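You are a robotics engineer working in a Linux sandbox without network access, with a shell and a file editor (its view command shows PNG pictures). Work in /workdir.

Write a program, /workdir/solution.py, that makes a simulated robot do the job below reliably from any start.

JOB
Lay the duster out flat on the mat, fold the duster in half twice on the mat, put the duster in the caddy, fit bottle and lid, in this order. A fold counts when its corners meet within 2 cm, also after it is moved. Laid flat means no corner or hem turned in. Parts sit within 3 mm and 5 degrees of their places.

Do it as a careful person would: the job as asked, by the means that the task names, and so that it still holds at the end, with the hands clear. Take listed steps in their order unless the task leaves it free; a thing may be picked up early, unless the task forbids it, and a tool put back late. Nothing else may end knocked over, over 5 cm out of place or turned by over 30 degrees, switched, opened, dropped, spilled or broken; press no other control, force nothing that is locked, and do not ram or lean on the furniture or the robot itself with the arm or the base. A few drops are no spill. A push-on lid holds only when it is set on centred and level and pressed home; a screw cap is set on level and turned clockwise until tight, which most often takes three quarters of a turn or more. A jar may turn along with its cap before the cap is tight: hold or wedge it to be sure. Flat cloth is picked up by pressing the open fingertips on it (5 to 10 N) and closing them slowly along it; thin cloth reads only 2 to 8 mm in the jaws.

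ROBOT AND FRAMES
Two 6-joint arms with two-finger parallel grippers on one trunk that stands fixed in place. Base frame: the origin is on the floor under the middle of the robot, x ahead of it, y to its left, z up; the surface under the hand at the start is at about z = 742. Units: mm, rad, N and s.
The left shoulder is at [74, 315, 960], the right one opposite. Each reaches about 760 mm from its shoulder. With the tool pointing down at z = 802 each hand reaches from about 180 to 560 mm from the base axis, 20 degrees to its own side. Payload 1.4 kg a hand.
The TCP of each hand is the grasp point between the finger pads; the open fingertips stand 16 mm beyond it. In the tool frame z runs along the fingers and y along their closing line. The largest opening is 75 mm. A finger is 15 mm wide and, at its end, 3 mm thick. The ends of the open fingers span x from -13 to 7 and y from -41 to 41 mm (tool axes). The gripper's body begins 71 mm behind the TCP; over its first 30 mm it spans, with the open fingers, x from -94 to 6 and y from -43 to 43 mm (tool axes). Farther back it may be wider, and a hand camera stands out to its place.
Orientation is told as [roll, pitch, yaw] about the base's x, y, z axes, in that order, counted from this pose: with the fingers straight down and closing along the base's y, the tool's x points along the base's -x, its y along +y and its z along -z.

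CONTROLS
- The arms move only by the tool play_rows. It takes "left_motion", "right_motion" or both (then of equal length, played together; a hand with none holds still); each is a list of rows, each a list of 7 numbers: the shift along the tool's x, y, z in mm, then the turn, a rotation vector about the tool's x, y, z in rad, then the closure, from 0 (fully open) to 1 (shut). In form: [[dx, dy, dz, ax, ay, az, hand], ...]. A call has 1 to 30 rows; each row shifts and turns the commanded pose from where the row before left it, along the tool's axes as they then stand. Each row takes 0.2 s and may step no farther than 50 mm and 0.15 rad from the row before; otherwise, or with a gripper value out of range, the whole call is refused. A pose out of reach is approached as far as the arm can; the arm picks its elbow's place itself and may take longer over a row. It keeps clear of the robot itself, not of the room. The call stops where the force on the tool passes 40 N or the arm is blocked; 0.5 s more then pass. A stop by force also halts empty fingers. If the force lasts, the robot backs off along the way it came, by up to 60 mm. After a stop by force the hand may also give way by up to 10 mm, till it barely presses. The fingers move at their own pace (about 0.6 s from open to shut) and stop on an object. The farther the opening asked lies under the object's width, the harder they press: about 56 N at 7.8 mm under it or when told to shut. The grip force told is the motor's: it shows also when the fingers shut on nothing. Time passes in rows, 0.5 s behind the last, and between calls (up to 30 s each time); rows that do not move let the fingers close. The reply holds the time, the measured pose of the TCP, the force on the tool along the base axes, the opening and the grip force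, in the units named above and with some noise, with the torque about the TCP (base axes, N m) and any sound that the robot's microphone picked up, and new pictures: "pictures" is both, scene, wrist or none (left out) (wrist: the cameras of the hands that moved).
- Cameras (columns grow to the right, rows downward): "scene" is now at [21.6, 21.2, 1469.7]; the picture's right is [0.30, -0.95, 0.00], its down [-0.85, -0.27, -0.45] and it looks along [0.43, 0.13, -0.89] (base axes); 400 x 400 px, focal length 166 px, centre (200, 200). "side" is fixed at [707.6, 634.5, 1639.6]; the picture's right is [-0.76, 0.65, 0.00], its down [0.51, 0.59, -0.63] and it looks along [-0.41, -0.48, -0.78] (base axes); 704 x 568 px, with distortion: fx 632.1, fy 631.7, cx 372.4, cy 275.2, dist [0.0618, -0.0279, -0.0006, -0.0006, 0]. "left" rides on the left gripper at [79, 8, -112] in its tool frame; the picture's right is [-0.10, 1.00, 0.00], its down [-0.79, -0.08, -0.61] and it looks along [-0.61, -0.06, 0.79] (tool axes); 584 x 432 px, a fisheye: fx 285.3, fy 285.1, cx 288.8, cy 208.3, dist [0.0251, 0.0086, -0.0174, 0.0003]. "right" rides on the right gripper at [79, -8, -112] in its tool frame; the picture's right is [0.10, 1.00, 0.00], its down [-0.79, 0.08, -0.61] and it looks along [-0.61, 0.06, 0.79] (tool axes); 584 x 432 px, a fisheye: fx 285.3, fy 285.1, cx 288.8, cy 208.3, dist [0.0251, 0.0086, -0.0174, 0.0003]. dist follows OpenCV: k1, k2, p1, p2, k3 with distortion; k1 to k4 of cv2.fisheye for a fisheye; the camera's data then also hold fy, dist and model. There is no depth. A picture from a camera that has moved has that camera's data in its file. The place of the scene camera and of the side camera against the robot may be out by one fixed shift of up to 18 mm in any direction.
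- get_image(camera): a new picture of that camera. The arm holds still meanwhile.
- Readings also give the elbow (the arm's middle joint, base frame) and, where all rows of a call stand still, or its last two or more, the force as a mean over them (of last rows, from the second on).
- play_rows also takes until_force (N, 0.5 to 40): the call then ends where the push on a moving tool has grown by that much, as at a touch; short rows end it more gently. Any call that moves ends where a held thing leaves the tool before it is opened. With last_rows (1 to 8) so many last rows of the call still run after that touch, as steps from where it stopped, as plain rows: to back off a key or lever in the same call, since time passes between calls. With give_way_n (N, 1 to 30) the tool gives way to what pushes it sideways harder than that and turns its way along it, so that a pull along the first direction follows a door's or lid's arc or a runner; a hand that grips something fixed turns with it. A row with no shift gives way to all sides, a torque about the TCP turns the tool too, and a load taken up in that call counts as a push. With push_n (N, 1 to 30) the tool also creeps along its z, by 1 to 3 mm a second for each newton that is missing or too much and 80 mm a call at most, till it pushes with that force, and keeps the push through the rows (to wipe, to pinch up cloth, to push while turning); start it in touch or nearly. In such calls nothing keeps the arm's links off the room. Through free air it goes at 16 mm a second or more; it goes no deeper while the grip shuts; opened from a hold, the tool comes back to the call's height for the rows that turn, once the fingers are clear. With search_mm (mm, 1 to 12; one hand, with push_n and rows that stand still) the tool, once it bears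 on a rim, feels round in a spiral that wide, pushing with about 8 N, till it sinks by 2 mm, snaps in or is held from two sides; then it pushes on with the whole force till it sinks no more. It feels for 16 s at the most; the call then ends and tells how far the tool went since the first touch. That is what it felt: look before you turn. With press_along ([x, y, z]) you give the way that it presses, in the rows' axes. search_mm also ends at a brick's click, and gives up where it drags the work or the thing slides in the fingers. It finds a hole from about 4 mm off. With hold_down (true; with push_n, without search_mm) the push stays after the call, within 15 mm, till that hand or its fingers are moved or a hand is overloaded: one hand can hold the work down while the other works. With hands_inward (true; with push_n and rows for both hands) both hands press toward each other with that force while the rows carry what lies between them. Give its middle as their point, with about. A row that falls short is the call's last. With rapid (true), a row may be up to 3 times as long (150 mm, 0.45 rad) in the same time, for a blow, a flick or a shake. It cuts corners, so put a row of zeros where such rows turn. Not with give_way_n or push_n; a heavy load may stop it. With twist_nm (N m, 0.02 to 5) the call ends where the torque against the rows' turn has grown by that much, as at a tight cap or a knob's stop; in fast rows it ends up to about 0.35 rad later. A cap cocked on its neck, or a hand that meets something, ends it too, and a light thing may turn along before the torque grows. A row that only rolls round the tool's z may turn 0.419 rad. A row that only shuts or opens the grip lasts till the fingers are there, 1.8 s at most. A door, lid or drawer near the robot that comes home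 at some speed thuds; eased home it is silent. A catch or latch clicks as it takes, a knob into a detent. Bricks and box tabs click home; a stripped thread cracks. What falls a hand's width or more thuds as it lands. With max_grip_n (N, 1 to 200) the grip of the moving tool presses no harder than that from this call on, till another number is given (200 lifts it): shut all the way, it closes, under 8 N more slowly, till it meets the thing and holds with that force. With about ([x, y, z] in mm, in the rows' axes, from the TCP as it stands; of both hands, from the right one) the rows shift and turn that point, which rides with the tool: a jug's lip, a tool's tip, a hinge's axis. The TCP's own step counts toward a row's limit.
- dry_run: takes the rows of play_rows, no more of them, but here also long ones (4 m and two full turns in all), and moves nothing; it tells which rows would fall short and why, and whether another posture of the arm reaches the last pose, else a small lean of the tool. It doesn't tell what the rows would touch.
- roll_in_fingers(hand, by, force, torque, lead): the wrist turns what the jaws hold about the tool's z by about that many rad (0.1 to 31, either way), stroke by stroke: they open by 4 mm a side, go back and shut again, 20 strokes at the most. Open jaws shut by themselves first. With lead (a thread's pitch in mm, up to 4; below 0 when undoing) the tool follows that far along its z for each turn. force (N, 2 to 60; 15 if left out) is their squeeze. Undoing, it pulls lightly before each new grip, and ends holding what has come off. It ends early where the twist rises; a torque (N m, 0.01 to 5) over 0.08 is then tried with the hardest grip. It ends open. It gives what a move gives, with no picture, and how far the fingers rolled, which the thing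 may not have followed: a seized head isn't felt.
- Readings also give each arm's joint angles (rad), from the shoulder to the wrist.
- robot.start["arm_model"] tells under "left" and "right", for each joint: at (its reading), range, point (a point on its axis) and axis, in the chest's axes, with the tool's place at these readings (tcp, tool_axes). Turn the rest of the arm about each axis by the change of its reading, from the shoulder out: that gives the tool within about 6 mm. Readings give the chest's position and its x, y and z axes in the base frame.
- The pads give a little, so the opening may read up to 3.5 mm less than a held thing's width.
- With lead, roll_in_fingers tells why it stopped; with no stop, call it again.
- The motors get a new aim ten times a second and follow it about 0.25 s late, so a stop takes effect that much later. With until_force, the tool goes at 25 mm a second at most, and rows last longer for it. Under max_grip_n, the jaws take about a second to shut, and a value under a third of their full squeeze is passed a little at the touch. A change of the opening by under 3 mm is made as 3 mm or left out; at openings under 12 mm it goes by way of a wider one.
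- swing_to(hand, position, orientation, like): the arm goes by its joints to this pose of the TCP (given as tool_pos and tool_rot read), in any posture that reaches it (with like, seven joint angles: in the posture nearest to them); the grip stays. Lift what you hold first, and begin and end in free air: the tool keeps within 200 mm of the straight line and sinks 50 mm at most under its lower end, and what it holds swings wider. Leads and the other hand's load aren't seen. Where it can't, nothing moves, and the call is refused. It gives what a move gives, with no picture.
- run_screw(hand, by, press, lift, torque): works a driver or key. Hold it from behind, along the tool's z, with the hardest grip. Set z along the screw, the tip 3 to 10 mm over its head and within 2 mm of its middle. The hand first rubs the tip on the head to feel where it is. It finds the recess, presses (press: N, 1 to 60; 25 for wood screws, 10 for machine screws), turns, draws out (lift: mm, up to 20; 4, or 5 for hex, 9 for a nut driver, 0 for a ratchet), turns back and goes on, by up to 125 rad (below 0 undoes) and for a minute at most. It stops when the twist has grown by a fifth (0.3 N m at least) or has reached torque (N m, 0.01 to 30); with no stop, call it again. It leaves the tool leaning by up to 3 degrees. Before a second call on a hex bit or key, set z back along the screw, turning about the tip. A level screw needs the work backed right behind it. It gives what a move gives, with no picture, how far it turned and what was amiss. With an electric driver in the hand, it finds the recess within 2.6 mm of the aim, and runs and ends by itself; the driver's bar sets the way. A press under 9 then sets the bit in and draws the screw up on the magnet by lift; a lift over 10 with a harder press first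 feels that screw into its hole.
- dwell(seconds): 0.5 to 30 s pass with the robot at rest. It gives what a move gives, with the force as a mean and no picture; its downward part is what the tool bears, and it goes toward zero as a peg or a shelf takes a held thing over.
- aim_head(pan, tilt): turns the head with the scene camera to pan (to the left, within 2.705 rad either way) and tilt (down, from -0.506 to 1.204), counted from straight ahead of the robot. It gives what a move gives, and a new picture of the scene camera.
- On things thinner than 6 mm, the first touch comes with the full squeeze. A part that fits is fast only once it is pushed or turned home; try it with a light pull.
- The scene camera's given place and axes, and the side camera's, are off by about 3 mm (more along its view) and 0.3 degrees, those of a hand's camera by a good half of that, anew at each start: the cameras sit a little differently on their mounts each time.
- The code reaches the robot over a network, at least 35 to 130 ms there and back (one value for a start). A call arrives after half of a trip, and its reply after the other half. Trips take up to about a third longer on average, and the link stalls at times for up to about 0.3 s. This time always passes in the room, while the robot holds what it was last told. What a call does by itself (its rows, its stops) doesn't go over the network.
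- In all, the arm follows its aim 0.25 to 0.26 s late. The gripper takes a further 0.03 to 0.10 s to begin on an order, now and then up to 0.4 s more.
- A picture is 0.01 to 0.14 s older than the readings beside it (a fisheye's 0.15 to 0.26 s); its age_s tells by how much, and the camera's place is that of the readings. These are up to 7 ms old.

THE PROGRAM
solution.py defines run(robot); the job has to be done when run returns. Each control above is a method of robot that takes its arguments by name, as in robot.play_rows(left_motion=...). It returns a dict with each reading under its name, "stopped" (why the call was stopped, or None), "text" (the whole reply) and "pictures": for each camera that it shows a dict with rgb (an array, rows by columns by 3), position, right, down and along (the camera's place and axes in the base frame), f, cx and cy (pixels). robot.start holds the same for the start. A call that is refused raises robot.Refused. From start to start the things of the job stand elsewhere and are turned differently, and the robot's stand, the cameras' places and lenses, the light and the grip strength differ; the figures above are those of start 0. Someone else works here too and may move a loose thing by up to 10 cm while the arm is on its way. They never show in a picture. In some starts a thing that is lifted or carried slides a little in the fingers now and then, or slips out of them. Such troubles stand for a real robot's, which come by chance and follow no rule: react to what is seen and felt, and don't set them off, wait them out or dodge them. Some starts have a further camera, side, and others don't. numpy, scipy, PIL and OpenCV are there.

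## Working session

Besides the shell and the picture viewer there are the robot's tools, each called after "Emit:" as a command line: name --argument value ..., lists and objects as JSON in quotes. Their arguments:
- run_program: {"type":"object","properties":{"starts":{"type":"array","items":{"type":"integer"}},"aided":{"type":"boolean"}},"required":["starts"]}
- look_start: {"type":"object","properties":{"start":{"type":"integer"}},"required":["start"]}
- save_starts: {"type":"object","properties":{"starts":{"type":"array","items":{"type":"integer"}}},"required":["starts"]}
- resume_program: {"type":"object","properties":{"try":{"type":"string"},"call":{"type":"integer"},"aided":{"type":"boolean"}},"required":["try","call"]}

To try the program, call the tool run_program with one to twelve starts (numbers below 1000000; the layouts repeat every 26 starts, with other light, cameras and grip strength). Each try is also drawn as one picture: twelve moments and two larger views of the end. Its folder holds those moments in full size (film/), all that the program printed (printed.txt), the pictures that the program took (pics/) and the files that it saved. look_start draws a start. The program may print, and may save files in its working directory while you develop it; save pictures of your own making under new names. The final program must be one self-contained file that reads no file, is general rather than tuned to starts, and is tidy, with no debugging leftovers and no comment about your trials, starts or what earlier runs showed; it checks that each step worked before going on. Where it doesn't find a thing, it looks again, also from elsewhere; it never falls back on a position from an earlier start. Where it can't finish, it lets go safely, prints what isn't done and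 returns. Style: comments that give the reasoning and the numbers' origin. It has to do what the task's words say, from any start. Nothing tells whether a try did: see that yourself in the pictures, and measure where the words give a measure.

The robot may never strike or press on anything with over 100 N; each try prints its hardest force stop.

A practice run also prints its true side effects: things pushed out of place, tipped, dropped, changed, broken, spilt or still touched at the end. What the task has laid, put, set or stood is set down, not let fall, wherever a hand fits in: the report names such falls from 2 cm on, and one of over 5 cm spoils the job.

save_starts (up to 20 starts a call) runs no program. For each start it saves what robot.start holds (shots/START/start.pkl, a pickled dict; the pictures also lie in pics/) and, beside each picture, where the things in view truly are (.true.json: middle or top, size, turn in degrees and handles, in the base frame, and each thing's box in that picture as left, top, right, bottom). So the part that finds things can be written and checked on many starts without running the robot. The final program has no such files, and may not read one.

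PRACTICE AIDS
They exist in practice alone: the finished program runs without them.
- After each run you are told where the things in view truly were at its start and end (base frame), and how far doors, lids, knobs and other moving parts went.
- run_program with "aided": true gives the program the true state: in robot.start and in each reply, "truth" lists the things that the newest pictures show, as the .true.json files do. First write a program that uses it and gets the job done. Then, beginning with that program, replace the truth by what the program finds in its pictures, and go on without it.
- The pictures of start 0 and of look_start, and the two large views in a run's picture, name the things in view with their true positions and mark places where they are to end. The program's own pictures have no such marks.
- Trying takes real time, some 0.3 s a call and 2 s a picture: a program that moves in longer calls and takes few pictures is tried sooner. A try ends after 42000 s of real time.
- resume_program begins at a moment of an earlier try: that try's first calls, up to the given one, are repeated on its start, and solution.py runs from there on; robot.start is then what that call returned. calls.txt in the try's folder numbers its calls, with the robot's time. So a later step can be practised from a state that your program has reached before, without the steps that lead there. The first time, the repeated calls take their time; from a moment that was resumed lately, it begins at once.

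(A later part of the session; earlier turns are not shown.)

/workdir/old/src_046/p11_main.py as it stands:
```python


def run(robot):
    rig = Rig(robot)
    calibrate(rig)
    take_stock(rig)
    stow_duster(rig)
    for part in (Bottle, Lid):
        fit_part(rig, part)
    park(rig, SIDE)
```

```bash
cd /workdir; cat src/p08_opening.py src/p07_pinching.py
```

```text
# ----------------------------------------------------------------------------
# Opening the duster out
# ----------------------------------------------------------------------------

def work_square(rig):
    """Where the duster is laid out: well on the mat, and as near both arms as that allows."""
    return Square(rig.floor.nearest((410, 0), DUSTER / 2 + 22), rig.floor.yaw, DUSTER / 2)


def shake(rig, hands):
    """Flaps the hanging duster to and fro; folds that only friction keeps fall open."""
    beats = [(-35, 70), (35, 0), (-35, 70), (35, 0), (-35, 70), (0, 0)]
    rig.follow([poses_of(rig.shifted(hands, at(ahead * rig.floor.axes[0], up))) for ahead, up in np.repeat(beats, 2, axis=0)],
               still=4, rapid=True)


def draw_out(rig, hand):
    """Lifts the duster by one hand and trails it across the mat, ending low and still holding it."""
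    floor, stance = rig.floor, rig.arms[hand].stance
    near, wide = max(floor.local(np.array([310.0, 0.0]))[0], -150), SIDE[hand] * (floor.half[1] - 30)
    start, end, middle = floor.place((near + 150, -wide)), floor.place((near, wide)), work_square(rig).centre
    park(rig, [OTHER[hand]])

    def over(place, height, yaw, most=1.8, pitch=0.0):
        return {hand: Stance(at(place, MAT_Z + height), wrist_yaw(hand, place, yaw, most), pitch)}

    # It is lifted over the middle of the mat, where a slip does no harm. Its diagonal is 417 mm.
    rig.line((over((stance.tips[:2] + middle) / 2, max(200, stance.tips[2] - MAT_Z), stance.yaw), 35), (over(middle, 425, stance.yaw, 0.8), 40))
    if hand in holding(rig):
        shake(rig, [hand])
        back = heading(start - end)
        rig.line((over(start, 425, back, 0.3), 40), still=1)
        # At the end the hand leans away from the duster, to make room for the other.
        rig.line((over(start + 100 * unit(end - start), 385, back, 0.5), 30), (over(end, 70, back, 1.0, 0.6), 30))


class Spreading(TwoHands):
    """The way in which both hands, from these stances, lift the duster, stretch it and lay it down.

    `overhang` tells how far the held hem is beyond each hand's jaws."""

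    TOP = DUSTER + 20

    def __init__(self, rig, stances, body, grips=None):
        super().__init__(stances)
        self.rig, self.floor = rig, rig.floor
        self.twist = wrap(self.floor.yaw + np.pi / 2 - self.line)
        # The held hem is drawn away from the robot or toward it, whichever keeps the same
        # face up: turning the duster over would twist the corners in the jaws.
        self.way = 1 if cross2(along(self.line), body - self.middle) > -25 else -1
        self.overhang = dict.fromkeys(SIDE, 20.0)
        if grips:
            out = -self.way * left_of(unit((grips["left"].spot.tip - grips["right"].spot.tip)[:2]))
            self.overhang = {hand: np.clip(grip.overhang(out), 10, 62) for hand, grip in grips.items()}
        beyond = np.mean([*self.overhang.values()])
        # Along the mat: the duster ends 22 mm inside its edge, or where the hands can still stand upright.
        # A run of 400 mm drags the free hem 100 mm, as far as the arms' reach and the leaflet allow.
        origin = self.floor.local(np.zeros(2))[0]
        edge = self.floor.half[0] - 22
        self.end = self.way * np.clip(self.way * (origin + 395) + 130, DUSTER - edge - beyond, edge - beyond)
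        self.start = np.clip(self.end - 400 * self.way, origin + 200, min(MAT_HALF + 15, origin + 720))
        self.hang = np.clip(self.start, origin + 300, origin + 480)
        self.length = DUSTER - beyond

    def over(self, middle, height, twist, width):
        """Hands that are near each other lean apart."""
        inward = -0.6 * ramp(width, 280, 170) * along(self.line + twist)
        return {hand: stance.swung(SIDE[hand] * inward) for hand, stance in super().over(middle, height, twist, width).items()}

    def hold_at(self, ahead, height, width):
        """The hold so far along the mat; a wide one moves toward the mat's middle."""
        play = max(self.floor.half[1] - 30 - max(width, DUSTER) / 2, 0)
        middle = self.floor.place((ahead, np.clip(self.floor.local(np.zeros(2))[1], -play, play)))
        return self.over(middle, height, self.twist, width)

    def lift(self):
        width = max(self.width - 12, min(self.width, 220), 160)
        top = self.hold_at(self.hang, self.TOP, width)
        centre = (top["left"].tips + top["right"].tips)[:2] / 2
        return [(self.over(self.middle + (centre - self.middle) * share, height, share * self.twist, width), 35)
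                for share, height in ((0.1, 120), (0.4, 220), (0.8, 290))] + [(top, 35)]

    def landing(self, width):
        """The stances at the end, and how far the hands must turn against the duster to have them."""
        ends, cost = self.hold_at(self.end, 3, width), 0.0
        for hand, stance in ends.items():
            stance = stance.moved(at(self.way * (DUSTER - self.length - self.overhang[hand]) * self.floor.axes[0], 0))
            found = stances_at(self.rig, hand, stance.tips, [stance.yaw], [stance.pitch] if width < 220 else PITCHES)
            ends[hand] = found[0][1] if found else stance
            cost += abs(wrap(ends[hand].yaw - bearing(hand, stance.tips)) - self.yaw(hand, stance.tips, self.twist)) + (not found)
        if self.rig.stance_gap(ends) < 0:
            return self.hold_at(self.end, 5, width), cost + 1
        return ends, cost

    def is_clear(self):
        return all(self.rig.stance_gap(stances) > -8 for stances in straight(self.stances, self.lift()))

    def stretch(self):
        """Parts the hands until the soft arms stay behind their command, and tells the width.

        While it is less than a hem's, they pull harder: a fold may be all that holds."""
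        arms = self.rig.arms
        width = norm(arms["left"].stance.tips - arms["right"].stance.tips)
        while width < DUSTER * np.sqrt(2) and len(holding(self.rig)) == 2:
            width += 22
            self.rig.line((self.hold_at(self.hang, self.TOP, width), 12), still=1)
            reached = norm(arms["left"].tips() - arms["right"].tips())
            if width - reached > (13 if reached > 245 else 32):
                return max(reached - (4 if reached > 245 else 10), 150)
        return width

    def run(self):
        """Ends on the mat, still holding, and tells how wide the hold is."""
        rig, way = self.rig, self.way
        rig.line(*self.lift())
        width = self.stretch()
        if len(holding(rig)) < 2:
            return 0
        ends, cost = self.landing(width)
        back, out = at(-way * self.floor.axes[0], 0), at(self.floor.axes[1], 0)
        flap = max(DUSTER - self.length - 21, 20)    # what hangs over in front, beyond the top of the pinched loop
        say('lay way', way, 'start', float(self.start), 'end', float(self.end), 'twist', self.twist, 'width', width, 'overhang', np.array([*self.overhang.values()]), 'cost', float(cost)) #DEV

        def near_end(behind, height, inward=0.0):
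            return {hand: s.moved(behind * back + height * UP - inward * SIDE[hand] * out) for hand, s in ends.items()}

        # The free hem meets the mat while the hands move on, so it trails instead of curling under.
        # For the same reason the hands back up as the held hem comes down.
        rig.line((self.hold_at(self.start, self.length + 20, width), 30),
                 (self.hold_at(self.start + 120 * way, self.length - 45, width), 26),
                 (near_end(0, flap + 22), 30), (near_end(0, flap - 6), 10), (near_end(0.8 * flap, 2, 2), 6))
        return width


def best_pair(rig, duster, least, pinched):
    """Grips for both hands on what is most likely one hem, or None if no pair is worth `least`.

    Once the duster lies fairly open, only a hem of full length has both its corners free. The
    corners that were `pinched` last are better left to hang and trail, which smooths them."""
    pairs, fairly_open = [], ramp(duster.spread, 0.55, 0.7)
    for i, a in enumerate(duster.corners[:5]):
        for b in duster.corners[i + 1:9]:
            length = norm(a.tip - b.tip)
            worth = a.quality * (0.35 + 0.65 * ramp(b.quality, 0, 0.8))
            worth *= 0.3 + 0.7 * ramp(duster.bulge(a.tip, b.tip), 30, 12)
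            worth *= 0.15 + 0.85 * ramp(length, 170 + 65 * fairly_open, 265 + 18 * fairly_open) * ramp(length, 330, 307)
            worth *= (1 - 0.15 * fairly_open) ** sum(norm(c.tip[:2] - place[:2]) < 75 for c in (a, b) for place in pinched)
            if worth > least and 200 < length < 370:
                pairs += [(worth, a, b), (worth, b, a)]
    best = least, None
    for worth, left, right in sorted(pairs, key=lambda p: -p[0]):
        if worth <= best[0] or left.tip[1] < right.tip[1] - 110:
            continue
        choices = [{"left": a, "right": b} for a in spot_grips(rig, "left", left, toward=(right.tip - left.tip)[:2])[:7]
                   for b in spot_grips(rig, "right", right, toward=(left.tip - right.tip)[:2])[:7]]
        for grips in sorted(choices, key=lambda grips: grips["left"].cost + grips["right"].cost)[:18]:
            spreading = Spreading(rig, {hand: grip.shut() for hand, grip in grips.items()}, duster.centre, grips)
            value = worth * np.exp(-0.1 * (grips["left"].cost + grips["right"].cost) - 0.06 * abs(spreading.twist))
            if value > best[0]:
                value *= np.exp(-0.25 * spreading.landing(260)[1])
            if value > best[0] and grips_gap(rig, grips) > 0 and spreading.is_clear():
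                best = value, grips
    say('pair', best[0], least) #DEV
    return best[1]


def best_first_grip(rig, duster, hem):
    """One hand's grip on the likeliest corner, or on its longer hem; the hand on the mat's side trails it out more easily."""
    best = 0.0, None
    for corner in duster.corners[:6]:
        longer = int(np.argmax(corner.runs))
        spot = corner.hem_spot(longer, min(corner.runs[longer] - 25, 110)) if hem and corner.runs[longer] > 75 else corner
        for hand in SIDE:
            for grip in spot_grips(rig, hand, spot)[:1]:
                value = corner.quality * np.exp(-0.25 * grip.cost + SIDE[hand] * (rig.mat.centre[1] - 40) / 500)
                best = max(best, (value, {hand: grip}), key=lambda b: b[0])
    return best[1]


def best_second_grip(rig, hand, duster):
    """The free hand's grip on the trailed-out duster: the held corner's neighbour, if that shows.

    The opposite corner would give two stacked triangles, so a point on one of its hems is taken instead.
    If the duster is still a lump, its far end will do, as the stretch opens it."""
    held, best = rig.arms[OTHER[hand]].stance, (0.0, None)
    end = duster.border[np.argmax(np.linalg.norm(duster.border - held.tips[:2], axis=1))]
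    spots = [(0.03, Spot(end, unit(end - held.tips[:2]), duster.eye))]
    for corner in duster.corners[:8]:
        length = norm(corner.tip - held.tips)
        if length > 335:
            spots.append((0.15 * corner.quality, corner))
            spots += [(corner.quality * (0.3 + 0.6 * ramp(run, 75, 155)), corner.hem_spot(hem, min(run - 25, 130)))
                      for hem, run in enumerate(corner.runs) if run >= 75]
        elif length > 130:
            neighbour = ramp(length, 215, 245) * ramp(length, 305, 280)
            spots.append((corner.quality * (0.2 + 0.4 * ramp(length, 130, 205) + 1.6 * neighbour), corner))
    for worth, spot in sorted(spots, key=lambda s: -s[0]):
        for grip in spot_grips(rig, hand, spot)[:8] if worth > best[0] else []:
            spreading = Spreading(rig, {hand: grip.shut(), OTHER[hand]: held}, duster.centre)
            if grips_gap(rig, {hand: grip}) > 0 and spreading.is_clear():
                best = max(best, (worth * np.exp(-0.15 * grip.cost), {hand: grip}), key=lambda b: b[0])
                break
    say('second', best[0], [(round(float(w), 2), int(norm(s.tip - held.tips))) for w, s in spots]) #DEV
    return best[1]


def fetch(rig):
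    """Finds the duster in the caddy or anywhere on the table, and trails it back onto the mat."""
    def finder(view, place):
        try:
            duster = Duster([view], place.centre, 230)
        except Failed:
            return None
        return duster if rig.mat.local(duster.centre)[0] < MAT_HALF else None   # the leaflet shows a duster too

    duster = search(rig, "duster", finder, [Square(rig.caddy.centre, 0, 150)] + table_places(rig, -1))
    others = [box for name, (box, _) in rig.room.items() if name not in ("caddy", "lid")]
    contour = duster.border.astype(np.float32)

    def worth(place):
        """Well inside its outline, and clear of the caddy's walls and the other things."""
        clear = min(abs(rig.caddy.outside(place)), *(box.distance(place) for box in others))
        return min(cv2.pointPolygonTest(contour, place, True), 30) + min(clear, 55) - 0.02 * norm(place - duster.centre)

    place = np.array(max(product(*np.linspace(contour.min(0), contour.max(0), 21).T), key=worth), float)
    hand = "left" if place[1] > 0 else "right"
    park(rig, [OTHER[hand]])
    grip = Grip(None, Stance(at(place, MAT_Z + 3), bearing(hand, place)), 44, np.zeros(2), 0)
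    if pinch(rig, {hand: grip}):
        rig.line(({hand: rig.arms[hand].stance.raised_to(MAT_Z + 380)}, 30))
        draw_out(rig, hand)
        set_down(rig)


def spread_once(rig, duster, stuck, pinched):
    """One round of opening the duster out. Every round tends to free more of its hem and corners."""
    best = duster.corners[0].quality if duster.corners else 0
    least = max(best * (0.2 - 0.17 * ramp(duster.spread, 0.4, 0.8)), 0.02)
    grips = None if stuck else best_pair(rig, duster, least, pinched)
    if grips is None:
        grips = best_first_grip(rig, duster, hem=stuck % 2 == 0 and stuck > 0)
        if grips is None:
            raise Failed("no corner of the duster is in reach")
        park(rig, [hand for hand in SIDE if hand not in grips])
    if len(take_hold(rig, grips)) == 1:
        draw_out(rig, holding(rig)[0])
    for last in (False, False, True):
        if len(holding(rig)) == 1:
            free, grips = OTHER[holding(rig)[0]], None
            duster = survey(rig, [free], Square(work_square(rig).place((-20, 30 * SIDE[free])), 0, 150), 380)
            second = duster and best_second_grip(rig, free, duster)
            if second:
                take_hold(rig, second)
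        if len(holding(rig)) < 2:
            break
        width = Spreading(rig, {hand: arm.stance for hand, arm in rig.arms.items()}, duster.centre, grips).run()
        if len(holding(rig)) < 2:
            break
        if last or width < DUSTER + 20:
            let_go(rig, SIDE)
            break
        # Held wider than a hem, it lies as two stacked triangles, and their tip is next to both held corners.
        free = min(SIDE, key=lambda hand: getattr(rig.arms[hand].grip.spot, "quality", 0) - (rig.arms[hand].width > 2.9))
        say('diagonal', width, 'free', free) #DEV
< truncated lines 267-352 >
...would only repeat itself: two layers were pinched as one.
        failed = duster.spread < min(self.before + 0.03, 0.62) or (abs(duster.spread - self.before) < 0.004 and duster.spread < 0.9)
        self.stuck, self.before, self.ironed = self.stuck + failed, 0.0 if failed else duster.spread, []
        spread_once(self.rig, duster, self.stuck * failed, self.pinched)
        self.pinched = [arm.tips() for arm in self.rig.arms.values()]


# ----------------------------------------------------------------------------
# Pinching the duster
# ----------------------------------------------------------------------------

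PRESS = 6.0         # N; the task says 5 to 10
HELD = 0.9          # empty jaws read 0, one doubled layer about 1.6 mm
# Ways to pinch a corner, closing along one of its hems: how far the jaws' middle is along
# that hem and in from it, and their opening. The next is tried when one gets no hold.
PINCHES = [(25, 15, 42), (30, 17, 46), (39, 16, 44)]
PITCHES = sorted(np.arange(-0.5, 0.81, 0.1), key=abs)


def survey(rig, hands, square, distance=420):
    """Looks at the duster where it should be, and again from elsewhere if part of it is hidden; None if it is not on the mat."""
    duster, views = None, []
    for _ in range(3):
        views += look_at(rig, hands, spread_over(square, MAT_Z), distance, unlike=views)
        try:
            duster = Duster(views[-len(hands):], rig.mat.centre)
        except Failed:
            square, distance = rig.mat, 480
            continue
        if duster.unseen < 15 or len(hands) == 1:
            break
        square = Square(duster.centre, 0, np.abs(duster.border - duster.centre).max())
    return duster


def stances_at(rig, hand, tips, yaws, pitches=PITCHES):
    """Ways to set both fingertips down at this place at about one of these yaws, as (cost, stance), the best first.

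    Far places need the hand swung forward, which works only when it faces away from its shoulder."""
    found, home = [], bearing(hand, tips)
    wanted = wrap(np.array(yaws) - home)
    for yaw in {*np.clip(wanted[:, None] + (0, 0.2, -0.2, 0.45, -0.45, 0.8, -0.8), -1.8, 1.8).ravel()}:
        for pitch in pitches:
            # A swung hand stands on one edge of its fingers, which should be the one at this place.
            edge = at(5 * np.clip(pitch / 0.15, -1, 1) * along(home + yaw), 6 * abs(np.sin(pitch)))
            stance = Stance(tips + edge, home + yaw, pitch)
            pose = stance.leant(hand, 0)
            if (reaches(hand, *pose, spare=20) and reaches(hand, *stance.moved(25 * UP).leant(hand, 0))
                    and rig.room_gap(hand, inverse(hand, *pose)[0]) > 0):
                found.append((2.5 * np.abs(yaw - wanted).min() + 0.8 * abs(pitch), stance))
                break
    return sorted(found, key=lambda f: f[0])


class Grip:
    """A hand's way of pinching the duster by a spot of its outline.

    The hand shifts by `draw` while the jaws shut, so that the finger on the
    side of the duster's body stays put and only the other one gathers cloth."""

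    def __init__(self, spot, stance, bite, draw, cost, layers=0):
        self.spot, self.bite, self.cost = spot, bite, cost
        self.draw = float(draw @ left_of(along(stance.yaw)))
        # With one finger on the mat and one on so many layers, the hand is rolled to touch with both.
        self.step = 2.0 * layers * np.sign(self.draw)
        self.stance = Stance(stance.tips + layers * UP, stance.yaw, stance.pitch, np.arcsin(self.step / bite))

    def shift(self, stance):
        return at(self.draw * left_of(along(stance.yaw)), 0)

    def shut(self):
        return self.stance.moved(self.shift(self.stance))

    def over(self, height):
        """A swung hand comes down along its fingers."""
        return self.stance.moved(at(-max(self.stance.pitch, 0) * max(height - 12, 0) * along(self.stance.yaw), height))

    def approach(self):
        return self.over(75).moved(at(-12 * along(self.stance.yaw), 0))

    def overhang(self, way):
        """How far the spot lies beyond the shut jaws in this direction, as the cloth lay."""
        return float((self.spot.tip - self.shut().tips)[:2] @ way)


def grips_at(rig, hand, spot, offset, closing, bite, drawn=False, cost=0.0, layers=0):
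    """Grips at an offset from the spot that close along a direction, the best first."""
    tips = at(spot.tip[:2] + offset, MAT_Z)
    if any(box.distance(tips) < bite / 2 + 8 for box, _ in rig.room.values()):
        return []
    return [Grip(spot, stance, bite, drawn * bite / 2 * closing, cost + more, layers)
            for more, stance in stances_at(rig, hand, tips, heading(closing) + np.array([-0.5, 0.5]) * np.pi)]


def spot_grips(rig, hand, spot, style=0, toward=None):
    """Grips for a corner or a point of a hem, the best first; `toward` is the way to the other hand.

    The weave bends easily only along the hems, so the jaws close along one: if they can,
    across the way to the other hand, as the ridge in them would else run on as a long pleat."""
    reach, inset, bite = PINCHES[style]
    if not isinstance(spot, Corner):
        return grips_at(rig, hand, spot, -inset * spot.out, left_of(spot.out), bite)
    if spot.angle < 1.1:    # several layers rolled to a point
        return grips_at(rig, hand, spot, -32 * spot.out, left_of(spot.out), 45)
    grips = []
    for way, run, side in zip(spot.ways, spot.runs, (1, -1)):
        offset = (reach + inset * max(1 / np.tan(spot.angle), 0)) * way + side * inset * left_of(way)
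        cost = 0.6 * ramp(run, 70, 30) + (0 if toward is None else 2.5 * abs(way @ unit(toward)))
        grips += grips_at(rig, hand, spot, offset, way, bite, drawn=True, cost=cost)
    return sorted(grips, key=lambda grip: grip.cost)


def grips_gap(rig, grips):
    """The least clearance on the way down to these grips and while they shut."""
    return rig.stance_gap(*({hand: stage(grip) for hand, grip in grips.items()}
                            for stage in (Grip.approach, lambda grip: grip.stance, Grip.shut)))


def holding(rig):
    return [hand for hand, arm in rig.arms.items() if arm.grip and arm.closure == 1 and HELD < arm.width < 24]


def find_again(view, spot):
    """How far from where it was seen before a close look shows the spot; None if the duster is not there."""
    sighting, shifts = Sighting(view, spot.tip, 90), []
    if isinstance(spot, Corner):
        for other in sighting.corners:
            point, miss = meeting((spot.eye, other.eye), (spot.tip, other.tip))
            level = view.on_plane(view.project(other.tip), spot.tip[2])[0]
            # Two looks from much the same side don't tell the height.
            crossed = norm(np.cross(unit(point - spot.eye), unit(point - other.eye))) > 0.35
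            tip = point if crossed and miss < 5 and MAT_Z - 4 < point[2] < MAT_Z + 40 else level
            if other.out @ spot.out > 0.6 and norm(tip[:2] - spot.tip[:2]) < 24:
                shifts.append(at(tip - spot.tip, 0))
    elif not spot.raised:
        steps = np.arange(-20.0, 21.0)
        cells = sighting.cell(spot.tip[:2] + np.outer(steps, spot.out))
        cloth = sighting.cloth[cells]
        edges = np.flatnonzero(cloth[:-1] & ~cloth[1:] & ~sighting.blind[cells][1:])
        shifts = [at(steps[edge] * spot.out, 0) for edge in edges]
    if shifts:
        return min(shifts, key=norm)
    inner, outer = (sighting.cell(spot.tip[:2] + np.outer(reach, spot.out)) for reach in ((-14, -32), (22, 45)))
    return np.zeros(3) if (sighting.cloth | sighting.hidden)[inner].any() and not sighting.cloth[outer].all() else None


def pinch(rig, grips, force=PRESS, lift=30):
    """Pinches up the duster with {hand: grip}, and tells which hands got hold of it.

    Someone may have moved it while the arm was on its way, so each hand looks again from close by."""
    for hand, grip in grips.items():
        rig.arms[hand].closure, rig.arms[hand].grip = 1 - grip.bite / OPENING, grip
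    rig.swing({hand: grip.approach() for hand, grip in grips.items()}, still=3)
    shifts = {hand: find_again(rig.look(hand), grip.spot) if grip.spot else np.zeros(3) for hand, grip in grips.items()}
    if any(shift is None for shift in shifts.values()):
        raise Failed("the duster is no longer where it was")

    def over(height):
        return {hand: grip.over(height).moved(shifts[hand]) for hand, grip in grips.items()}

    rig.line((over(40), 25), (over(12), 14), still=1)
    rig.settle(grips, tries=1)
    rig.line((over(2), 10))
    rig.press(grips, force)
    dev_pinch(rig, grips, shifts) #DEV
    rig.rub({hand: grip.shift(grip.stance) for hand, grip in grips.items()}, dict.fromkeys(grips, 0.0), force, 6, still=2)
    rig.line((rig.shifted(grips, 10 * UP), 8), (rig.shifted(grips, lift * UP), 15))
    say('lifted', [rig.arms[h].width for h in grips]) #DEV
    missed = [hand for hand in grips if hand not in holding(rig)]
    if missed:  # a mere wisp of cloth must not be dragged off
        rig.grip(dict.fromkeys(missed, 30))
    return [hand for hand in grips if hand not in missed]


def take_hold(rig, grips):
    """Pinches; a hand that misses tries the other ways of pinching its spot."""
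    pinch(rig, grips)
    for hand, grip in grips.items():
        for style in range(1, len(PINCHES)):
            if hand in holding(rig):
                break
            # Like the first in yaw, as the way on was planned with that.
            choices = [g for g in spot_grips(rig, hand, grip.spot, style) if grips_gap(rig, {hand: g}) > 0]
            if choices:
                pinch(rig, {hand: min(choices, key=lambda g: g.cost + abs(wrap(g.stance.yaw - grip.stance.yaw)))})
    return holding(rig)


def let_go(rig, hands, wider=22):
    """Opens on the mat as the pinch closed, and further, which smooths its ridge out again; then rises."""
    arms = {hand: rig.arms[hand] for hand in hands}
    widths = {hand: min(arm.grip.bite + wider, OPENING) for hand, arm in arms.items()}
    rig.press(hands, 2.5)
    rig.rub({hand: -arm.grip.shift(arm.stance) * widths[hand] / arm.grip.bite for hand, arm in arms.items()}, widths, 2.5, 7)
    rise(rig, hands)


def rise(rig, hands):
    for hand in hands:
        rig.arms[hand].grip = None
    rig.line((rig.shifted(hands, 20 * UP), 10), (rig.shifted(hands, 100 * UP), 40))


class Stroke:
    """A shut fingertip's way on the duster: it sweeps in low along `sweep`, presses at `start`, and drags by each of `legs`."""

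    def __init__(self, start, legs, sweep=(0, 0)):
        self.start, self.legs, self.sweep = start, legs, np.array(sweep, float)

    def stages(self, stance):
        high = [stance.moved(at(-self.sweep, height)) for height in (60, 12)]
        return high + [stance.moved(at(shift, 0)) for shift in np.cumsum([(0, 0), *self.legs], axis=0)]


def plan_strokes(rig, hands, strokes):
    """Which of these hands makes which stroke, as {hand: (stance, stroke)}; None if they can't."""
    best = np.inf, None
    for order in permutations(hands, len(strokes)):
        tasks = dict(zip(order, strokes))
        found = [stances_at(rig, hand, stroke.start, bearing(hand, stroke.start) + np.array([0, 1.3, -1.3]))[:4]
                 for hand, stroke in tasks.items()]
        for choice in product(*found):
            starts = rig.kept_apart({hand: stance for hand, (_, stance) in zip(order, choice)})
            cost = sum(cost + norm(starts[hand].pointing() - stance.pointing()) for hand, (cost, stance) in zip(order, choice))
            steps = [dict(zip(order, stage)) for stage in zip(*(tasks[hand].stages(starts[hand]) for hand in order))]
            if cost < best[0] and rig.stance_gap(*steps) > -3:
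                best = cost, {hand: (starts[hand], tasks[hand]) for hand in order}
    return best[1]


def make_strokes(rig, plan, force, friction, exact=False):
    stages = [dict(zip(plan, stage)) for stage in zip(*(stroke.stages(stance) for stance, stroke in plan.values()))]
    for hand in plan:
        rig.arms[hand].closure = 1.0
    rig.swing(stages[0])
    rig.line((stages[1], 20), still=1)
    rig.settle(plan, tries=1)
    rig.line(({hand: stance.moved(5 * UP) for hand, stance in stages[2].items()}, 10), (stages[2], 10))
    rig.press(plan, force)
    say('pressed', *[x for hand in plan for x in (hand, 'err', rig.arms[hand].tips() - plan[hand][1].start, 'F', rig.arms[hand].force)]) #DEV
    rig.slide([dict(zip(plan, shifts)) for shifts in zip(*(stroke.legs for _, stroke in plan.values()))], force, friction, exact)
    rise(rig, plan)


class TwoHands:
    """Both hands on the duster, to be moved and turned as one."""

    def __init__(self, stances):
        self.stances = stances
        left, right = stances["left"].tips, stances["right"].tips
        self.width, self.middle, self.line = norm(left - right), (left + right)[:2] / 2, heading(left - right)

    def yaw(self, hand, place, twist):
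        """The hand's yaw, counted from its bearing, when it has turned along with the duster."""
        stance = self.stances[hand]
        home = bearing(hand, stance.tips)
        return wrap(stance.yaw - home) + twist + home - bearing(hand, place)

    def over(self, middle, height, twist, width):
        places = {hand: middle + side * along(self.line + twist) * width / 2 for hand, side in SIDE.items()}
        return {hand: Stance(at(place, MAT_Z + height), bearing(hand, place) + np.clip(self.yaw(hand, place, twist), -1.8, 1.8))
                for hand, place in places.items()}


def set_down(rig):
    """Lowers whatever the hands still hold of the duster, well inside the mat's edges, and lets go."""
    hands = holding(rig)
    if hands:
        middle = np.mean([rig.arms[hand].stance.tips for hand in hands], axis=0)
        shift = at(rig.floor.nearest(middle, 130) - middle[:2], 0)
        # From over the caddy it must first clear the rim, hanging at full length.
        up = max(1020 - middle[2], 0) * UP if rig.floor.outside(middle) > 20 else 0 * UP
        rig.line((rig.shifted(hands, up), 30), (rig.shifted(hands, up + shift), 30),
                 ({hand: s.raised_to(MAT_Z + 8) for hand, s in rig.shifted(hands, shift).items()}, 20))
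        let_go(rig, hands, 0)


def retreat(rig):
    """After a knock or a failed step: lets go, and gets both hands up and away."""
    for attempt in range(4):
        try:
            if attempt < 2:
                set_down(rig)
            rig.grip(dict.fromkeys(SIDE, 55), still=2, max_grip_n=200)
            for arm in rig.arms.values():
                arm.grip = None
            low = [hand for hand, arm in rig.arms.items() if arm.stance.tips[2] < 850]
            if low and (attempt % 2 or rig.arms_gap({}) > -5):
                rig.follow([{hand: backed(rig.arms[hand].goal, distance) for hand in low} for distance in (25, 70)])
            park(rig, SIDE)
            return
        except Failed as failure:
            print("while backing off:", failure)
            say('FAILED retreat', failure) #DEV
```

```bash
cd /workdir; cat src/p03_arm.py; cat src/p11_main.py
```

```text
# ----------------------------------------------------------------------------
# The arms: self-calibration on the mat, and moves that allow for friction
# ----------------------------------------------------------------------------

class Calibration:
    """Kalman filter for how an arm truly stands, given its readings.

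    The readings are off by up to 6 degrees. Every hand picture that shows the
    mat's edges tells the camera's true pose, and so trains this model. All
    places in the program are thereby counted from the mat.

    Unknowns, as (mean, spread), from fits of this model to the arms:"""

    PRIOR = np.array(
        [(0, .015), (0, .02), (0, .02), (0, .05), (0, .05), (0, .06)]              # joint offsets, rad
        + [(.42, .15), (.08, .05), (.05, .05), (.07, .1), (.15, .1), (.12, .1)]    # twist per rad of lag
        + [(0, 1e-6), (.0008, .0005), (0, .0015), (.007, .004), (.008, .01), (.004, .01)]  # sag per N m
        + [(0, 1.5), (0, 1.5), (0, 4), (0, .003), (0, .003), (0, .003)]            # tool shift and turn
        + [(6, 14), (0, 14), (0, 5), (0, .008), (-.015, .008)])                    # base shift and lean
    UNMODELLED = np.diag(np.square([0.8, 0.8, 0.6, 0.002, 0.002, 0.002]))          # what such fits leave

    def __init__(self, hand):
        self.hand = hand
        self.mean = self.PRIOR[:, 0].copy()
        self.cov = np.diag(self.PRIOR[:, 1] ** 2)

    def pose(self, q, lag):
        """The true TCP and tool axes, and how they change with the unknowns."""
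        p, rot, points, axes = forward(self.hand, q)
        # Rough masses (kg) of the links and the hand; only the trend with posture matters.
        masses = [(1, points[1:3].mean(0), 1.2), (2, points[2:4].mean(0), 1.0),
                  (4, points[4], 0.85), (5, p - rot @ (30, 0, 95), 0.8)]
        load = 9.81e-3 * sum(m * (np.arange(6) <= link) * cross2(c - points, axes) for link, c, m in masses)
        m = self.mean
        p, rot, points, axes = forward(self.hand, q + m[:6] + m[6:12] * lag + m[12:18] * load)
        joints = np.vstack([np.cross(axes, p - points).T, axes.T])
        arm, lean = p + rot @ m[18:21] - points[0], turn([m[27], m[28], 0])
        base = np.vstack([np.c_[np.eye(3), np.cross(np.eye(3)[:2], arm).T], np.c_[np.zeros((3, 3)), np.eye(3)[:, :2]]])
        slope = np.hstack([joints, joints * lag, joints * load, np.kron(np.eye(2), rot), base])
        return points[0] + m[24:27] + lean @ arm, lean @ rot @ turn(m[21:24]), slope

    def joints_for(self, p, rot):
        """The readings at which the tool truly has this pose. At an end stop it gives up 1 degree rather than 1 mm."""
        q, weights = np.clip(inverse(self.hand, p, rot)[0], JOINT_MIN, JOINT_MAX), np.repeat((1, 57), 3)
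        for _ in range(6):
            true_p, true_rot, slope = self.pose(q, np.zeros(6))
            error = weights * np.r_[p - true_p, turn_vector(rot @ true_rot.T)]
            bounds = np.maximum(JOINT_MIN - q, -0.3), np.minimum(JOINT_MAX - q, 0.3)
            step = lsq_linear(weights[:, None] * slope[:, :6], error, bounds, method="bvls").x
            q = q + step
            if norm(step) < 0.002:
                break
        return q

    def correct(self, view, read, q, lag, mat):
        """Gives the view its true place, and the tool's as view.tool; learns from the mat's edges, if given."""
        p, rot, slope = self.pose(q, lag)
        offset, mount = read[1].T @ (view.p - read[0]), read[1].T @ view.rot
        rays = []
        if mat is not None:
            rays = view.rays(mat_border(view))
            rays = rays[np.abs(mat.outside(border_misfit(mat, MAT_Z, rays, p + rot @ offset, rot @ mount)[1])) < 90]
        spread = slope @ self.cov @ slope.T + self.UNMODELLED
        whiten = np.linalg.cholesky(np.linalg.inv(spread)).T
        x, view.support = np.zeros(6), 0

        def misfit(x):
            tool = turn(x[3:]) @ rot
            return view.focal[0] * border_misfit(mat, MAT_Z, rays, p + x[:3] + tool @ offset, tool @ mount)[0]

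        def slope_at(x):
            steps = np.diag([0.1] * 3 + [0.0003] * 3)
            return np.array([(misfit(x + s) - misfit(x - s)) / (2 * s.sum()) for s in steps]).T

        if len(rays) >= 30:
            # Neighbouring border points err together, so each counts as if good to 1 px only.
            first = np.clip(view.focal[0] * np.sqrt(np.trace(spread[3:, 3:])) + 2, 3, 25)
            for width in np.repeat(np.geomspace(first, 0.7, 5), 3):
                r, grad = misfit(x), slope_at(x)
                # What hides the mat gives false edges inside it, never outside.
                weight = 1 / (1 + (r / width / np.where(r > 0, 1 + width / 8, 1)) ** 2) ** 2 / max(width / 2, 1) ** 2
                info = grad.T @ (weight[:, None] * grad)
                pull = grad.T @ (weight * (grad @ x - r))
                x = np.linalg.solve(info + whiten.T @ whiten, pull)
            r = misfit(x)
            support = int(np.sum(np.abs(r) < 0.8))
            if support >= max(25, 0.4 * len(r)) and np.mean(r > 2.5) < 0.08 and norm(whiten @ x) < 7:
                view.support = support
                gain = self.cov @ slope.T @ whiten.T @ whiten
                self.mean += gain @ x
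                self.cov -= gain @ (spread - np.linalg.inv(info + whiten.T @ whiten)) @ gain.T
            else:
                x = np.zeros(6)
        view.tool = p + x[:3], turn(x[3:]) @ rot
        view.p, view.rot = view.tool[0] + view.tool[1] @ offset, view.tool[1] @ mount
        view.surprise = x


class Arm:
    # Friction leaves each joint about this far short of its command (readings against commands).
    FRICTION = np.array([0.005, 0.018, 0.016, 0.011, 0.010, 0.009])
    STIFFNESS = np.array([80.0, 80.0, 80.0, 10.0, 10.0, 10.0])   # N m / rad; agrees with the force readings

    def __init__(self, hand, reply):
        self.hand = hand
        self.calibration = Calibration(hand)
        self.closure = 0.0
        self.grip = None    # how it pinches the duster, while it does
        self.in_step = True     # whether the commanded pose is known exactly
        self.take(reply)
        self.anchor()

    def take(self, reply):
        rot = Rotation.from_euler("xyz", reply[self.hand + "_tool_rot"]).as_matrix() @ FINGERS_DOWN
        self.read = np.array(reply[self.hand + "_tool_pos"], float), rot
        self.q = inverse(self.hand, *self.read)[0]
        self.width, self.joints = reply[self.hand + "_width"], list(reply[self.hand + "_joint angles"])
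        self.squeeze = reply[self.hand + "_finger_force"]
        self.force = np.array(reply.get(self.hand + "_mean force", reply[self.hand + "_force"]), float)

    def anchor(self):
        """Takes the present readings for the commanded pose."""
        self.sent, self.aim, self.lead = self.read, self.q.copy(), np.zeros(6)
        self.goal = self.pose()
        self.stance = stance_of(*self.goal)

    def lag(self):
        return np.clip(self.q - inverse(self.hand, *self.sent)[0], -0.04, 0.04)

    def pose(self):
        return self.calibration.pose(self.q, self.lag())[:2]

    def tips(self):
        p, rot = self.pose()
        return p + rot @ (-3, 0, TIP)

    def command(self, q):
        """Joint command that brings the arm to q: it leads by the friction, the way each joint goes."""
        step = q - self.aim
        moving = np.abs(step) > 0.0015
        self.lead = np.where(moving, np.sign(step) * self.FRICTION, self.lead)
        self.aim = np.where(moving, q, self.aim)
        return np.clip(q + self.lead, JOINT_MIN - 0.03, JOINT_MAX + 0.03)

    def pushing(self, pose, force, point=(-3, 0, TIP)):
        """Joint command for a pose in which a point of the tool bears on something: it bends the soft joints just so far."""
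        self.goal, q = pose, self.calibration.joints_for(*pose)
        p, rot, points, axes = forward(self.hand, q)
        return self.command(q + np.cross(axes, p + rot @ point - points) @ force / 1000 / self.STIFFNESS)

    def row_to(self, q, closure):
        p, rot = forward(self.hand, q)[:2]
        row = [*(self.sent[1].T @ (p - self.sent[0])), *turn_vector(self.sent[1].T @ rot), closure]
        self.sent = p, rot
        return [float(v) for v in row]


def rest_stance(hand):
    """Up and out to the side, out of the other hand's way and of the head's view."""
    return Stance((280, 400 * SIDE[hand], 965), 0, 0.15)


def raised(hand, p, rot):
    """This pose moved up over everything on the table, and inward where the reach asks for it."""
    inward = -at(along(bearing(hand, p)), 0)
    for back in range(0, 120, 15):
        higher = at(p, max(p[2], 915)) + back * inward
        if reaches(hand, higher, rot, spare=5, margin=0):
            return higher, rot
    return p, rot


def rows_needed(hand, q0, q1):
    """A row may go 50 mm and 0.15 rad at most; the fastest eighth of the move sets the pace.

    Shoulder and elbow lift the arm's weight, and fall behind if asked for more than 0.1 rad a row."""
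    poses = [forward(hand, q)[:2] for q in np.linspace(q0, q1, 9)]
    pace = max(max(norm(p1 - p0) / 46, norm(turn_vector(rot0.T @ rot1)) / 0.138)
               for (p0, rot0), (p1, rot1) in zip(poses, poses[1:]))
    return max(1, int(np.ceil(8 * pace)), int(np.ceil((np.abs(q1 - q0) / (.14, .1, .1, .16, .16, .16)).max())))


def straight(starts, legs):
    """The hands' stances at each row on straight lines; each leg is ({hand: stance}, mm to a row)."""
    for goals, step in legs:
        # The yaw is counted from the arm's bearing, so it never passes the last joint's end stops.
        ends = {hand: [np.r_[s.tips, wrap(s.yaw - bearing(hand, s.tips)), s.pitch, s.roll] for s in (starts[hand], goal)]
                for hand, goal in goals.items()}
        count = int(np.ceil(max(max(norm((b - a)[:3]) / step, norm((b - a)[3:]) / 0.12, 1) for a, b in ends.values())))
        for share in np.arange(1, count + 1) / count:
            between = {hand: a + share * (b - a) for hand, (a, b) in ends.items()}
            yield {hand: Stance(x[:3], x[3] + bearing(hand, x), *x[4:]) for hand, x in between.items()}
        starts = goals


class Rig:
    """Both arms and the cameras. Poses given to it are true ones: (TCP, tool axes)."""

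    def __init__(self, robot):
        self.robot = robot
        self.arms = {hand: Arm(hand, robot.start) for hand in SIDE}
        self.mat = self.caddy = None
        self.floor = None   # the part of the mat that is clear of other things
        self.room = {}      # boxes to keep out of, by name, as (footprint, top)
        self.chance = np.random.default_rng(0)      # so that no second look is from just the same place

    def take(self, reply):
        for arm in self.arms.values():
            arm.take(reply)
        return reply

    def angles(self, hand):
        return inverse(hand, *self.arms[hand].goal)[0]

    def room_gap(self, hand, q):
        """How clear one arm is of the table, the boxes and the robot's body."""
        shape = balls(hand, q)
        gaps = [body_gap(hand, q), (shape[1:, 2] - shape[1:, 3]).min() - MAT_Z]
        for square, top in self.room.values():
            gaps.append((np.hypot(square.distance(shape), np.maximum(shape[:, 2] - top, 0)) - shape[:, 3]).min())
        return min(gaps)

    def arms_gap(self, angles):
        """How clear the arms are of each other with these hands at these joint angles, and the other as it stands.

        The robot refuses a row by its own readings, so those must be clear too; 12 mm are for the commands' lead."""
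        angles = {hand: angles[hand] if hand in angles else self.angles(hand) for hand in SIDE}
        least = gap(*(balls(hand, q) for hand, q in angles.items()))
        if least < 60:
            errors = {hand: arm.calibration.mean for hand, arm in self.arms.items()}
            least = min(least + 6, gap(*(balls(hand, q - errors[hand][:6]) - np.r_[errors[hand][24:27], 0]
                                         for hand, q in angles.items())))
        return least - 12

    def clearance(self, angles):
        return min(self.arms_gap(angles), *(self.room_gap(hand, q) for hand, q in angles.items()))

    def stance_gap(self, *steps):
        """The least clearance in mm over these {hand: stance}."""
        return min(self.clearance(angles_of(poses_of(stances))) for stances in steps)

    def kept_apart(self, stances):
        """Where the arms would meet, these hands lean away from each other until they don't."""
        left, right = (stances.get(hand, arm.stance).tips for hand, arm in self.arms.items())
        inward, best = unit(unit((right - left)[:2]) + (0, -1)), (-np.inf, stances)
        for lean in np.arange(0, 0.9, 0.04):
            leant = {hand: stance.swung(SIDE[hand] * lean * inward) for hand, stance in stances.items()}
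            best = max(best, (self.arms_gap(angles_of(poses_of(leant))), leant), key=lambda b: b[0])
            if best[0] >= 0:
                break
        return best[1]

    def play(self, commands, still=0, **options):
        """Plays joint commands, given for each hand as a list of (angles, closure)."""
        steps = {hand: [] for hand in commands}
        last = {hand: inverse(hand, *self.arms[hand].sent)[0] for hand in commands}
        for step in zip(*commands.values()):
            parts = 1 if options.get("rapid") else max(rows_needed(hand, last[hand], q) for hand, (q, _) in zip(commands, step))
            for hand, (q, closure) in zip(commands, step):
                steps[hand] += [(between, closure) for between in np.linspace(last[hand], q, parts + 1)[1:]]
                last[hand], self.arms[hand].closure = q, closure
        for hand in commands:
            steps[hand] += [(last[hand], self.arms[hand].closure)] * still
        count = max(map(len, steps.values()))
        for first in range(0, count, 30):
            before = {hand: self.arms[hand].sent for hand in commands}
            rows = {hand + "_motion": [self.arms[hand].row_to(*step) for step in steps[hand][first:first + 30]]
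                    for hand in commands}
            try:
                reply = self.take(self.robot.play_rows(**rows, **options))
            except self.robot.Refused as refusal:
                for hand, sent in before.items():
                    self.arms[hand].anchor()
                    self.arms[hand].sent = sent
                raise Knocked(str(refusal))
            # A row that falls short ends the call as well, but is told under a name of its own.
            stopped = reply["stopped"] or next((str(reply[name]) for name in reply if "out of reach" in name), None)
            if not stopped:
                continue
            say('SHORT', [reply[n] for n in reply if 'out of reach' in n], 'gap', self.arms_gap({h: a.q + a.calibration.mean[:6] for h, a in self.arms.items()}), [np.round(a.q, 3).tolist() for a in self.arms.values()]) #DEV
            for arm in self.arms.values():     # after a stop the robot commands the pose that it measures
                arm.sent, arm.in_step = arm.read if arm.hand in commands else arm.sent, False
            # Cloth that shifts between closing jaws stops a call too; the caller checks its grip. A near miss does no harm either.
            row, short = re.search(r"row (\d+)", stopped), re.search(r"short by ([\d.]+) mm and ([\d.]+) rad", stopped)
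            near_miss = not reply["stopped"] and short and float(short[1]) <= 10 and float(short[2]) <= 0.1
            if not near_miss and ("left the tool" not in stopped or any(self.arms[hand].grip is None for hand in commands)):
                for hand in commands:
                    self.arms[hand].anchor()
                raise Knocked(stopped)
            done = first + (int(row[1]) if row else 30)
            if done < count or not near_miss:
                self.play({hand: steps[hand][min(done, count - 1):] for hand in commands}, **options)
            return

    def fall_into_step(self, hand):
        """Rows only shift the commanded pose. After a call was cut short, this tells the robot the pose itself."""
        arm = self.arms[hand]
        angles = Rotation.from_matrix(arm.sent[1] @ FINGERS_DOWN).as_euler("xyz")
        try:
            before = arm.read[0] #DEV
            self.take(self.robot.swing_to(hand=hand, position=arm.sent[0].tolist(), orientation=angles.tolist(), like=arm.joints))
            say('INSTEP', hand, arm.read[0] - before) #DEV
            arm.in_step = True
        except self.robot.Refused as refusal:
            print("swing_to:", refusal)

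    def follow(self, path, still=0, **options):
        """Goes by the joints through a list of {hand: pose}, a row or more to each."""
        commands = {}
        for hand, goal in path[-1].items():
            arm = self.arms[hand]
            commands[hand] = [(arm.command(arm.calibration.joints_for(*poses[hand])), arm.closure) for poses in path]
            arm.goal = goal
        self.play(commands, still, **options)

    def parted(self, poses):
        """Poses a little way off, to which these hands get with the arms drawing apart from the start."""
        start = angles_of(poses)

        def moved(hand, outward, up):
            q = inverse(hand, poses[hand][0] + up * UP, poses[hand][1])[0]
            return q - (outward, 0, 0, 0, 0, 0)

        def merit(end):
            steps = [{hand: start[hand] + share * (q - start[hand]) for hand, q in end.items()} for share in (0.1, 0.4, 1)]
            room = min(0, *(self.room_gap(hand, q) for step in steps for hand, q in step.items()))
            return np.dot([self.arms_gap(step) for step in steps], (6, 1, 0.3)) + 8 * room

        ways = [[moved(hand, outward, up) for outward in (0, 0.2) for up in (0, 40) if up or not outward or p[2] > 790]
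                for hand, (p, _) in poses.items()]
        best = max((dict(zip(poses, ends)) for ends in product(*ways)), key=merit)
        return {hand: forward(hand, q)[:2] for hand, q in best.items()}

    def swing(self, goals, still=0):
        """By the joints to these poses or stances, round about if the straight way is not clear."""
        poses = {hand: goal.pose(hand) if isinstance(goal, Stance) else goal for hand, goal in goals.items()}
        now, first = {hand: self.arms[hand].goal for hand in goals}, []

        def aside(where):
            return {hand: stance_of(*pose).moved((0, 55 * SIDE[hand], 45)).pose(hand) for hand, pose in where.items()}

        def least_gap(route):
            stops = [np.array([*angles_of(stop).values()]) for stop in [now] + route + [poses]]
            return min(self.clearance(dict(zip(poses, q))) for a, b in zip(stops, stops[1:]) for q in np.linspace(a, b, 12))

        if self.arms_gap({}) < -5:  # from so near, the robot lets the arms only part
            now = self.parted(now)
            first = [now]
        rest = {hand: rest_stance(hand).pose(hand) for hand in goals}
        risen, above = ({hand: raised(hand, *where[hand]) for hand in goals} for where in (now, poses))
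        routes = [[], [above], [risen], [risen, above], [aside(poses)], [aside(now)], [aside(now), aside(poses)],
                  [risen, aside(above), aside(poses)], [aside(now), aside(risen), aside(above), aside(poses)]]
        routes += [[risen, {**risen, hand: above[hand]}, above] for hand in goals]
        routes += [[aside(risen), rest, {**rest, hand: aside(above)[hand]}, aside(above)] for hand in goals]
        enough = min(5, *(self.clearance(angles_of(end)) - 3 for end in (now, poses)))
        route = next((route for route in routes if least_gap(route) >= enough), None)
        if route is None:
            route = max(routes, key=least_gap)
            say('tight swing', least_gap(route), enough) #DEV
            if least_gap(route) < min(enough - 5, -18):   # more than the balls and boxes have to spare
                raise Failed("no clear way for the arm")
        for hand, goal in goals.items():
            self.arms[hand].stance = goal if isinstance(goal, Stance) else stance_of(*goal)
        self.follow(first + route + [poses], still)
        for hand in goals:
            if not self.arms[hand].in_step:
                self.fall_into_step(hand)
                self.follow([{hand: poses[hand]}], still)

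    def line(self, *legs, still=0, **options):
        """Straight from stance to stance; each leg is ({hand: stance}, mm to a row)."""
        steps = [self.kept_apart(stances) for stances in straight({hand: arm.stance for hand, arm in self.arms.items()}, legs)]
        for hand, stance in steps[-1].items():
            self.arms[hand].stance = stance
        self.follow([poses_of(stances) for stances in steps], still, **options)

    def shifted(self, hands, shift):
        return {hand: self.arms[hand].stance.moved(shift) for hand in hands}

    def press(self, hands, force, still=1):
        """Leans the fingertips on what is under them."""
        self.play({hand: [(self.arms[hand].pushing(self.arms[hand].goal, -share * force * UP), self.arms[hand].closure)
                          for share in (0.5, 1)] for hand in hands}, still)

    def rub(self, shifts, widths, force, rows, still=1):
        """Slides the hands by these shifts with a downward force, while the jaws go to these openings."""
        commands = {}
        for hand, shift in shifts.items():
            arm = self.arms[hand]
            closures = np.linspace(arm.closure, 1 - widths[hand] / OPENING, rows + 1)[1:]
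            # Small steps under 12 mm would go by way of a wider opening, so that part is one step.
            closures[:-1] = np.minimum(closures[:-1], 0.8)
            start, step, commands[hand] = arm.stance, arm.grip.step * (closures[-1] > 0.9), []
            for row, closure in enumerate(closures, 1):
                arm.stance = start.moved(shift * row / rows)
                if step:
                    arm.stance.roll = np.arcsin(step / max(OPENING * (1 - closure), 10 + 1.5 * abs(step)))
                # A row that only works the jaws may last 1.8 s; with a hair of roll it lasts 0.2 s.
                hair = (0, 0, 0, 0, 0, 0.002 * ((rows - row) % 2))
                commands[hand].append((arm.pushing(arm.stance.pose(hand), -force * UP) + hair, float(closure)))
        self.play(commands, still)

    def slide(self, legs, force, friction, exact=False):
        """Drags the fingertips along with a downward force; each leg is a shift for each hand.

        The soft wrists would trail by 2 cm, so the commands also allow for this share of the force as friction.
        With `exact`, the readings tell how far they have got, and they go on until they are there."""
        arms = {hand: self.arms[hand] for hand in legs[0]}
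        ends = {hand: arm.tips()[:2] + sum(leg[hand] for leg in legs) for hand, arm in arms.items()}
        ways = [{hand: unit(shift) for hand, shift in leg.items()} for leg in legs]
        for _ in range(4 if exact else 1):
            commands = {hand: [] for hand in arms}
            for shifts, way in zip(legs, ways):
                rows = max(int(np.ceil(max(map(norm, shifts.values())) / 7)), 1)
                for hand, arm in arms.items():
                    for _ in range(rows):
                        arm.stance = arm.stance.moved(at(shifts[hand] / rows, 0))
                        commands[hand].append((arm.pushing(arm.stance.pose(hand), force * at(friction * way[hand], -1)), arm.closure))
            self.play(commands, still=1)
            legs, ways = [{hand: ends[hand] - arm.tips()[:2] for hand, arm in arms.items()}], ways[-1:]
            say('slid', *[x for hand, arm in arms.items() for x in (hand, 'lacking', legs[0][hand], 'z', float(arm.tips()[2]), 'F', arm.force)]) #DEV
            if max(legs[0][hand] @ ways[0][hand] for hand in arms) < 2:
                break
        for arm in arms.values():   # else they would go on as the force lets up
            arm.stance = Stance(at(arm.tips(), arm.stance.tips[2]), arm.stance.yaw, arm.stance.pitch, arm.stance.roll)

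    def settle(self, hands, within=2.0, tries=3):
        """Takes out what friction has left between each hand and its goal."""
        for _ in range(tries):
            commands = {}
            for hand in hands:
                arm = self.arms[hand]
                p, rot = arm.pose()
                if norm(p - arm.goal[0]) + 100 * norm(turn_vector(rot @ arm.goal[1].T)) <= within + 0.5:
                    continue
                error = arm.calibration.joints_for(*arm.goal) - arm.calibration.joints_for(p, rot)
                lead, way = inverse(hand, *arm.sent)[0] - arm.q, np.sign(error)
                # A joint that is pushed the right way already needs the rest of the way on top;
                # one that must turn back needs its friction the other way as well.
                moving = np.abs(error) > np.array([1, 1, 1, 2, 2, 4]) * 0.001
                arm.lead = np.where(moving, way * np.maximum(way * lead, 0.85 * Arm.FRICTION), lead)
                arm.aim = arm.q + error * moving
                commands[hand] = [(arm.aim + arm.lead, arm.closure)]
            if not commands:
                return
            self.play(commands, still=1)

    def grip(self, widths, still=0, **options):
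        """Moves the jaws to these openings; the row lasts until they are there."""
        self.play({hand: [(inverse(hand, *self.arms[hand].sent)[0], 1 - width / OPENING)]
                   for hand, width in widths.items()}, still, **options)

    def look(self, hand, learn=True):
        """A picture from a hand at rest, with its true place. learn=False leaves the calibration alone."""
        arm = self.arms[hand]
        for _ in range(4):
            view = View(self.robot.get_image(camera=hand)["pictures"][hand])
            # A picture is older than its given place, so it is of use only if the arm had come to rest.
            if norm(view.p - arm.read[0] - arm.read[1] @ hand_camera(hand)[0]) < 2.5:
                break
            say('stale', norm(view.p - arm.read[0] - arm.read[1] @ hand_camera(hand)[0])) #DEV
            self.take(self.robot.dwell(seconds=0.5))
        arm.calibration.correct(view, arm.read, arm.q, arm.lag(), self.mat if learn else None)
        rows, cols = view.rgb.shape[:2]
        covered = behind_gripper(np.stack(np.meshgrid(np.arange(cols), np.arange(rows)), -1), arm.width).astype(np.uint8)
        for *centre, radius in balls(OTHER[hand], self.angles(OTHER[hand])):
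            size = view.focal[0] * (radius + 15) / max(norm(centre - view.p), 100)
            cv2.circle(covered, tuple(int(x) for x in view.project(centre)[0]), int(size), 1, -1)
        view.covered = covered > 0
        return view


# ----------------------------------------------------------------------------
# The job
# ----------------------------------------------------------------------------

def get_ready(rig):
    for last in (False, False, True):
        try:
            calibrate(rig)
            return take_stock(rig)
        except Failed as failure:
            if last:
                raise
            print("while getting ready:", failure)


def close_caddy(rig):
    """The lid passes close by the bottle, so that is looked at once more."""
    fit_part(rig, Lid)
    if not any(is_fitted(rig, Bottle) for _ in range(3)):
        fit_part(rig, Bottle)


def run(robot):
    rig = Rig(robot)
    steps = [("find the things", get_ready),
             ("lay the duster flat, fold it twice and put it in the caddy", stow_duster),
             ("fit the bottle", lambda rig: fit_part(rig, Bottle)),
             ("fit the lid", close_caddy)]
    for index, (_, step) in enumerate(steps):
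        try:
            step(rig)
        except (Failed, robot.Refused) as failure:
            print("Stopped: %s. Not done: %s." % (failure, "; ".join(name for name, _ in steps[index:])))
            return retreat(rig)
    park(rig, SIDE)
    print("The job is done.")
```

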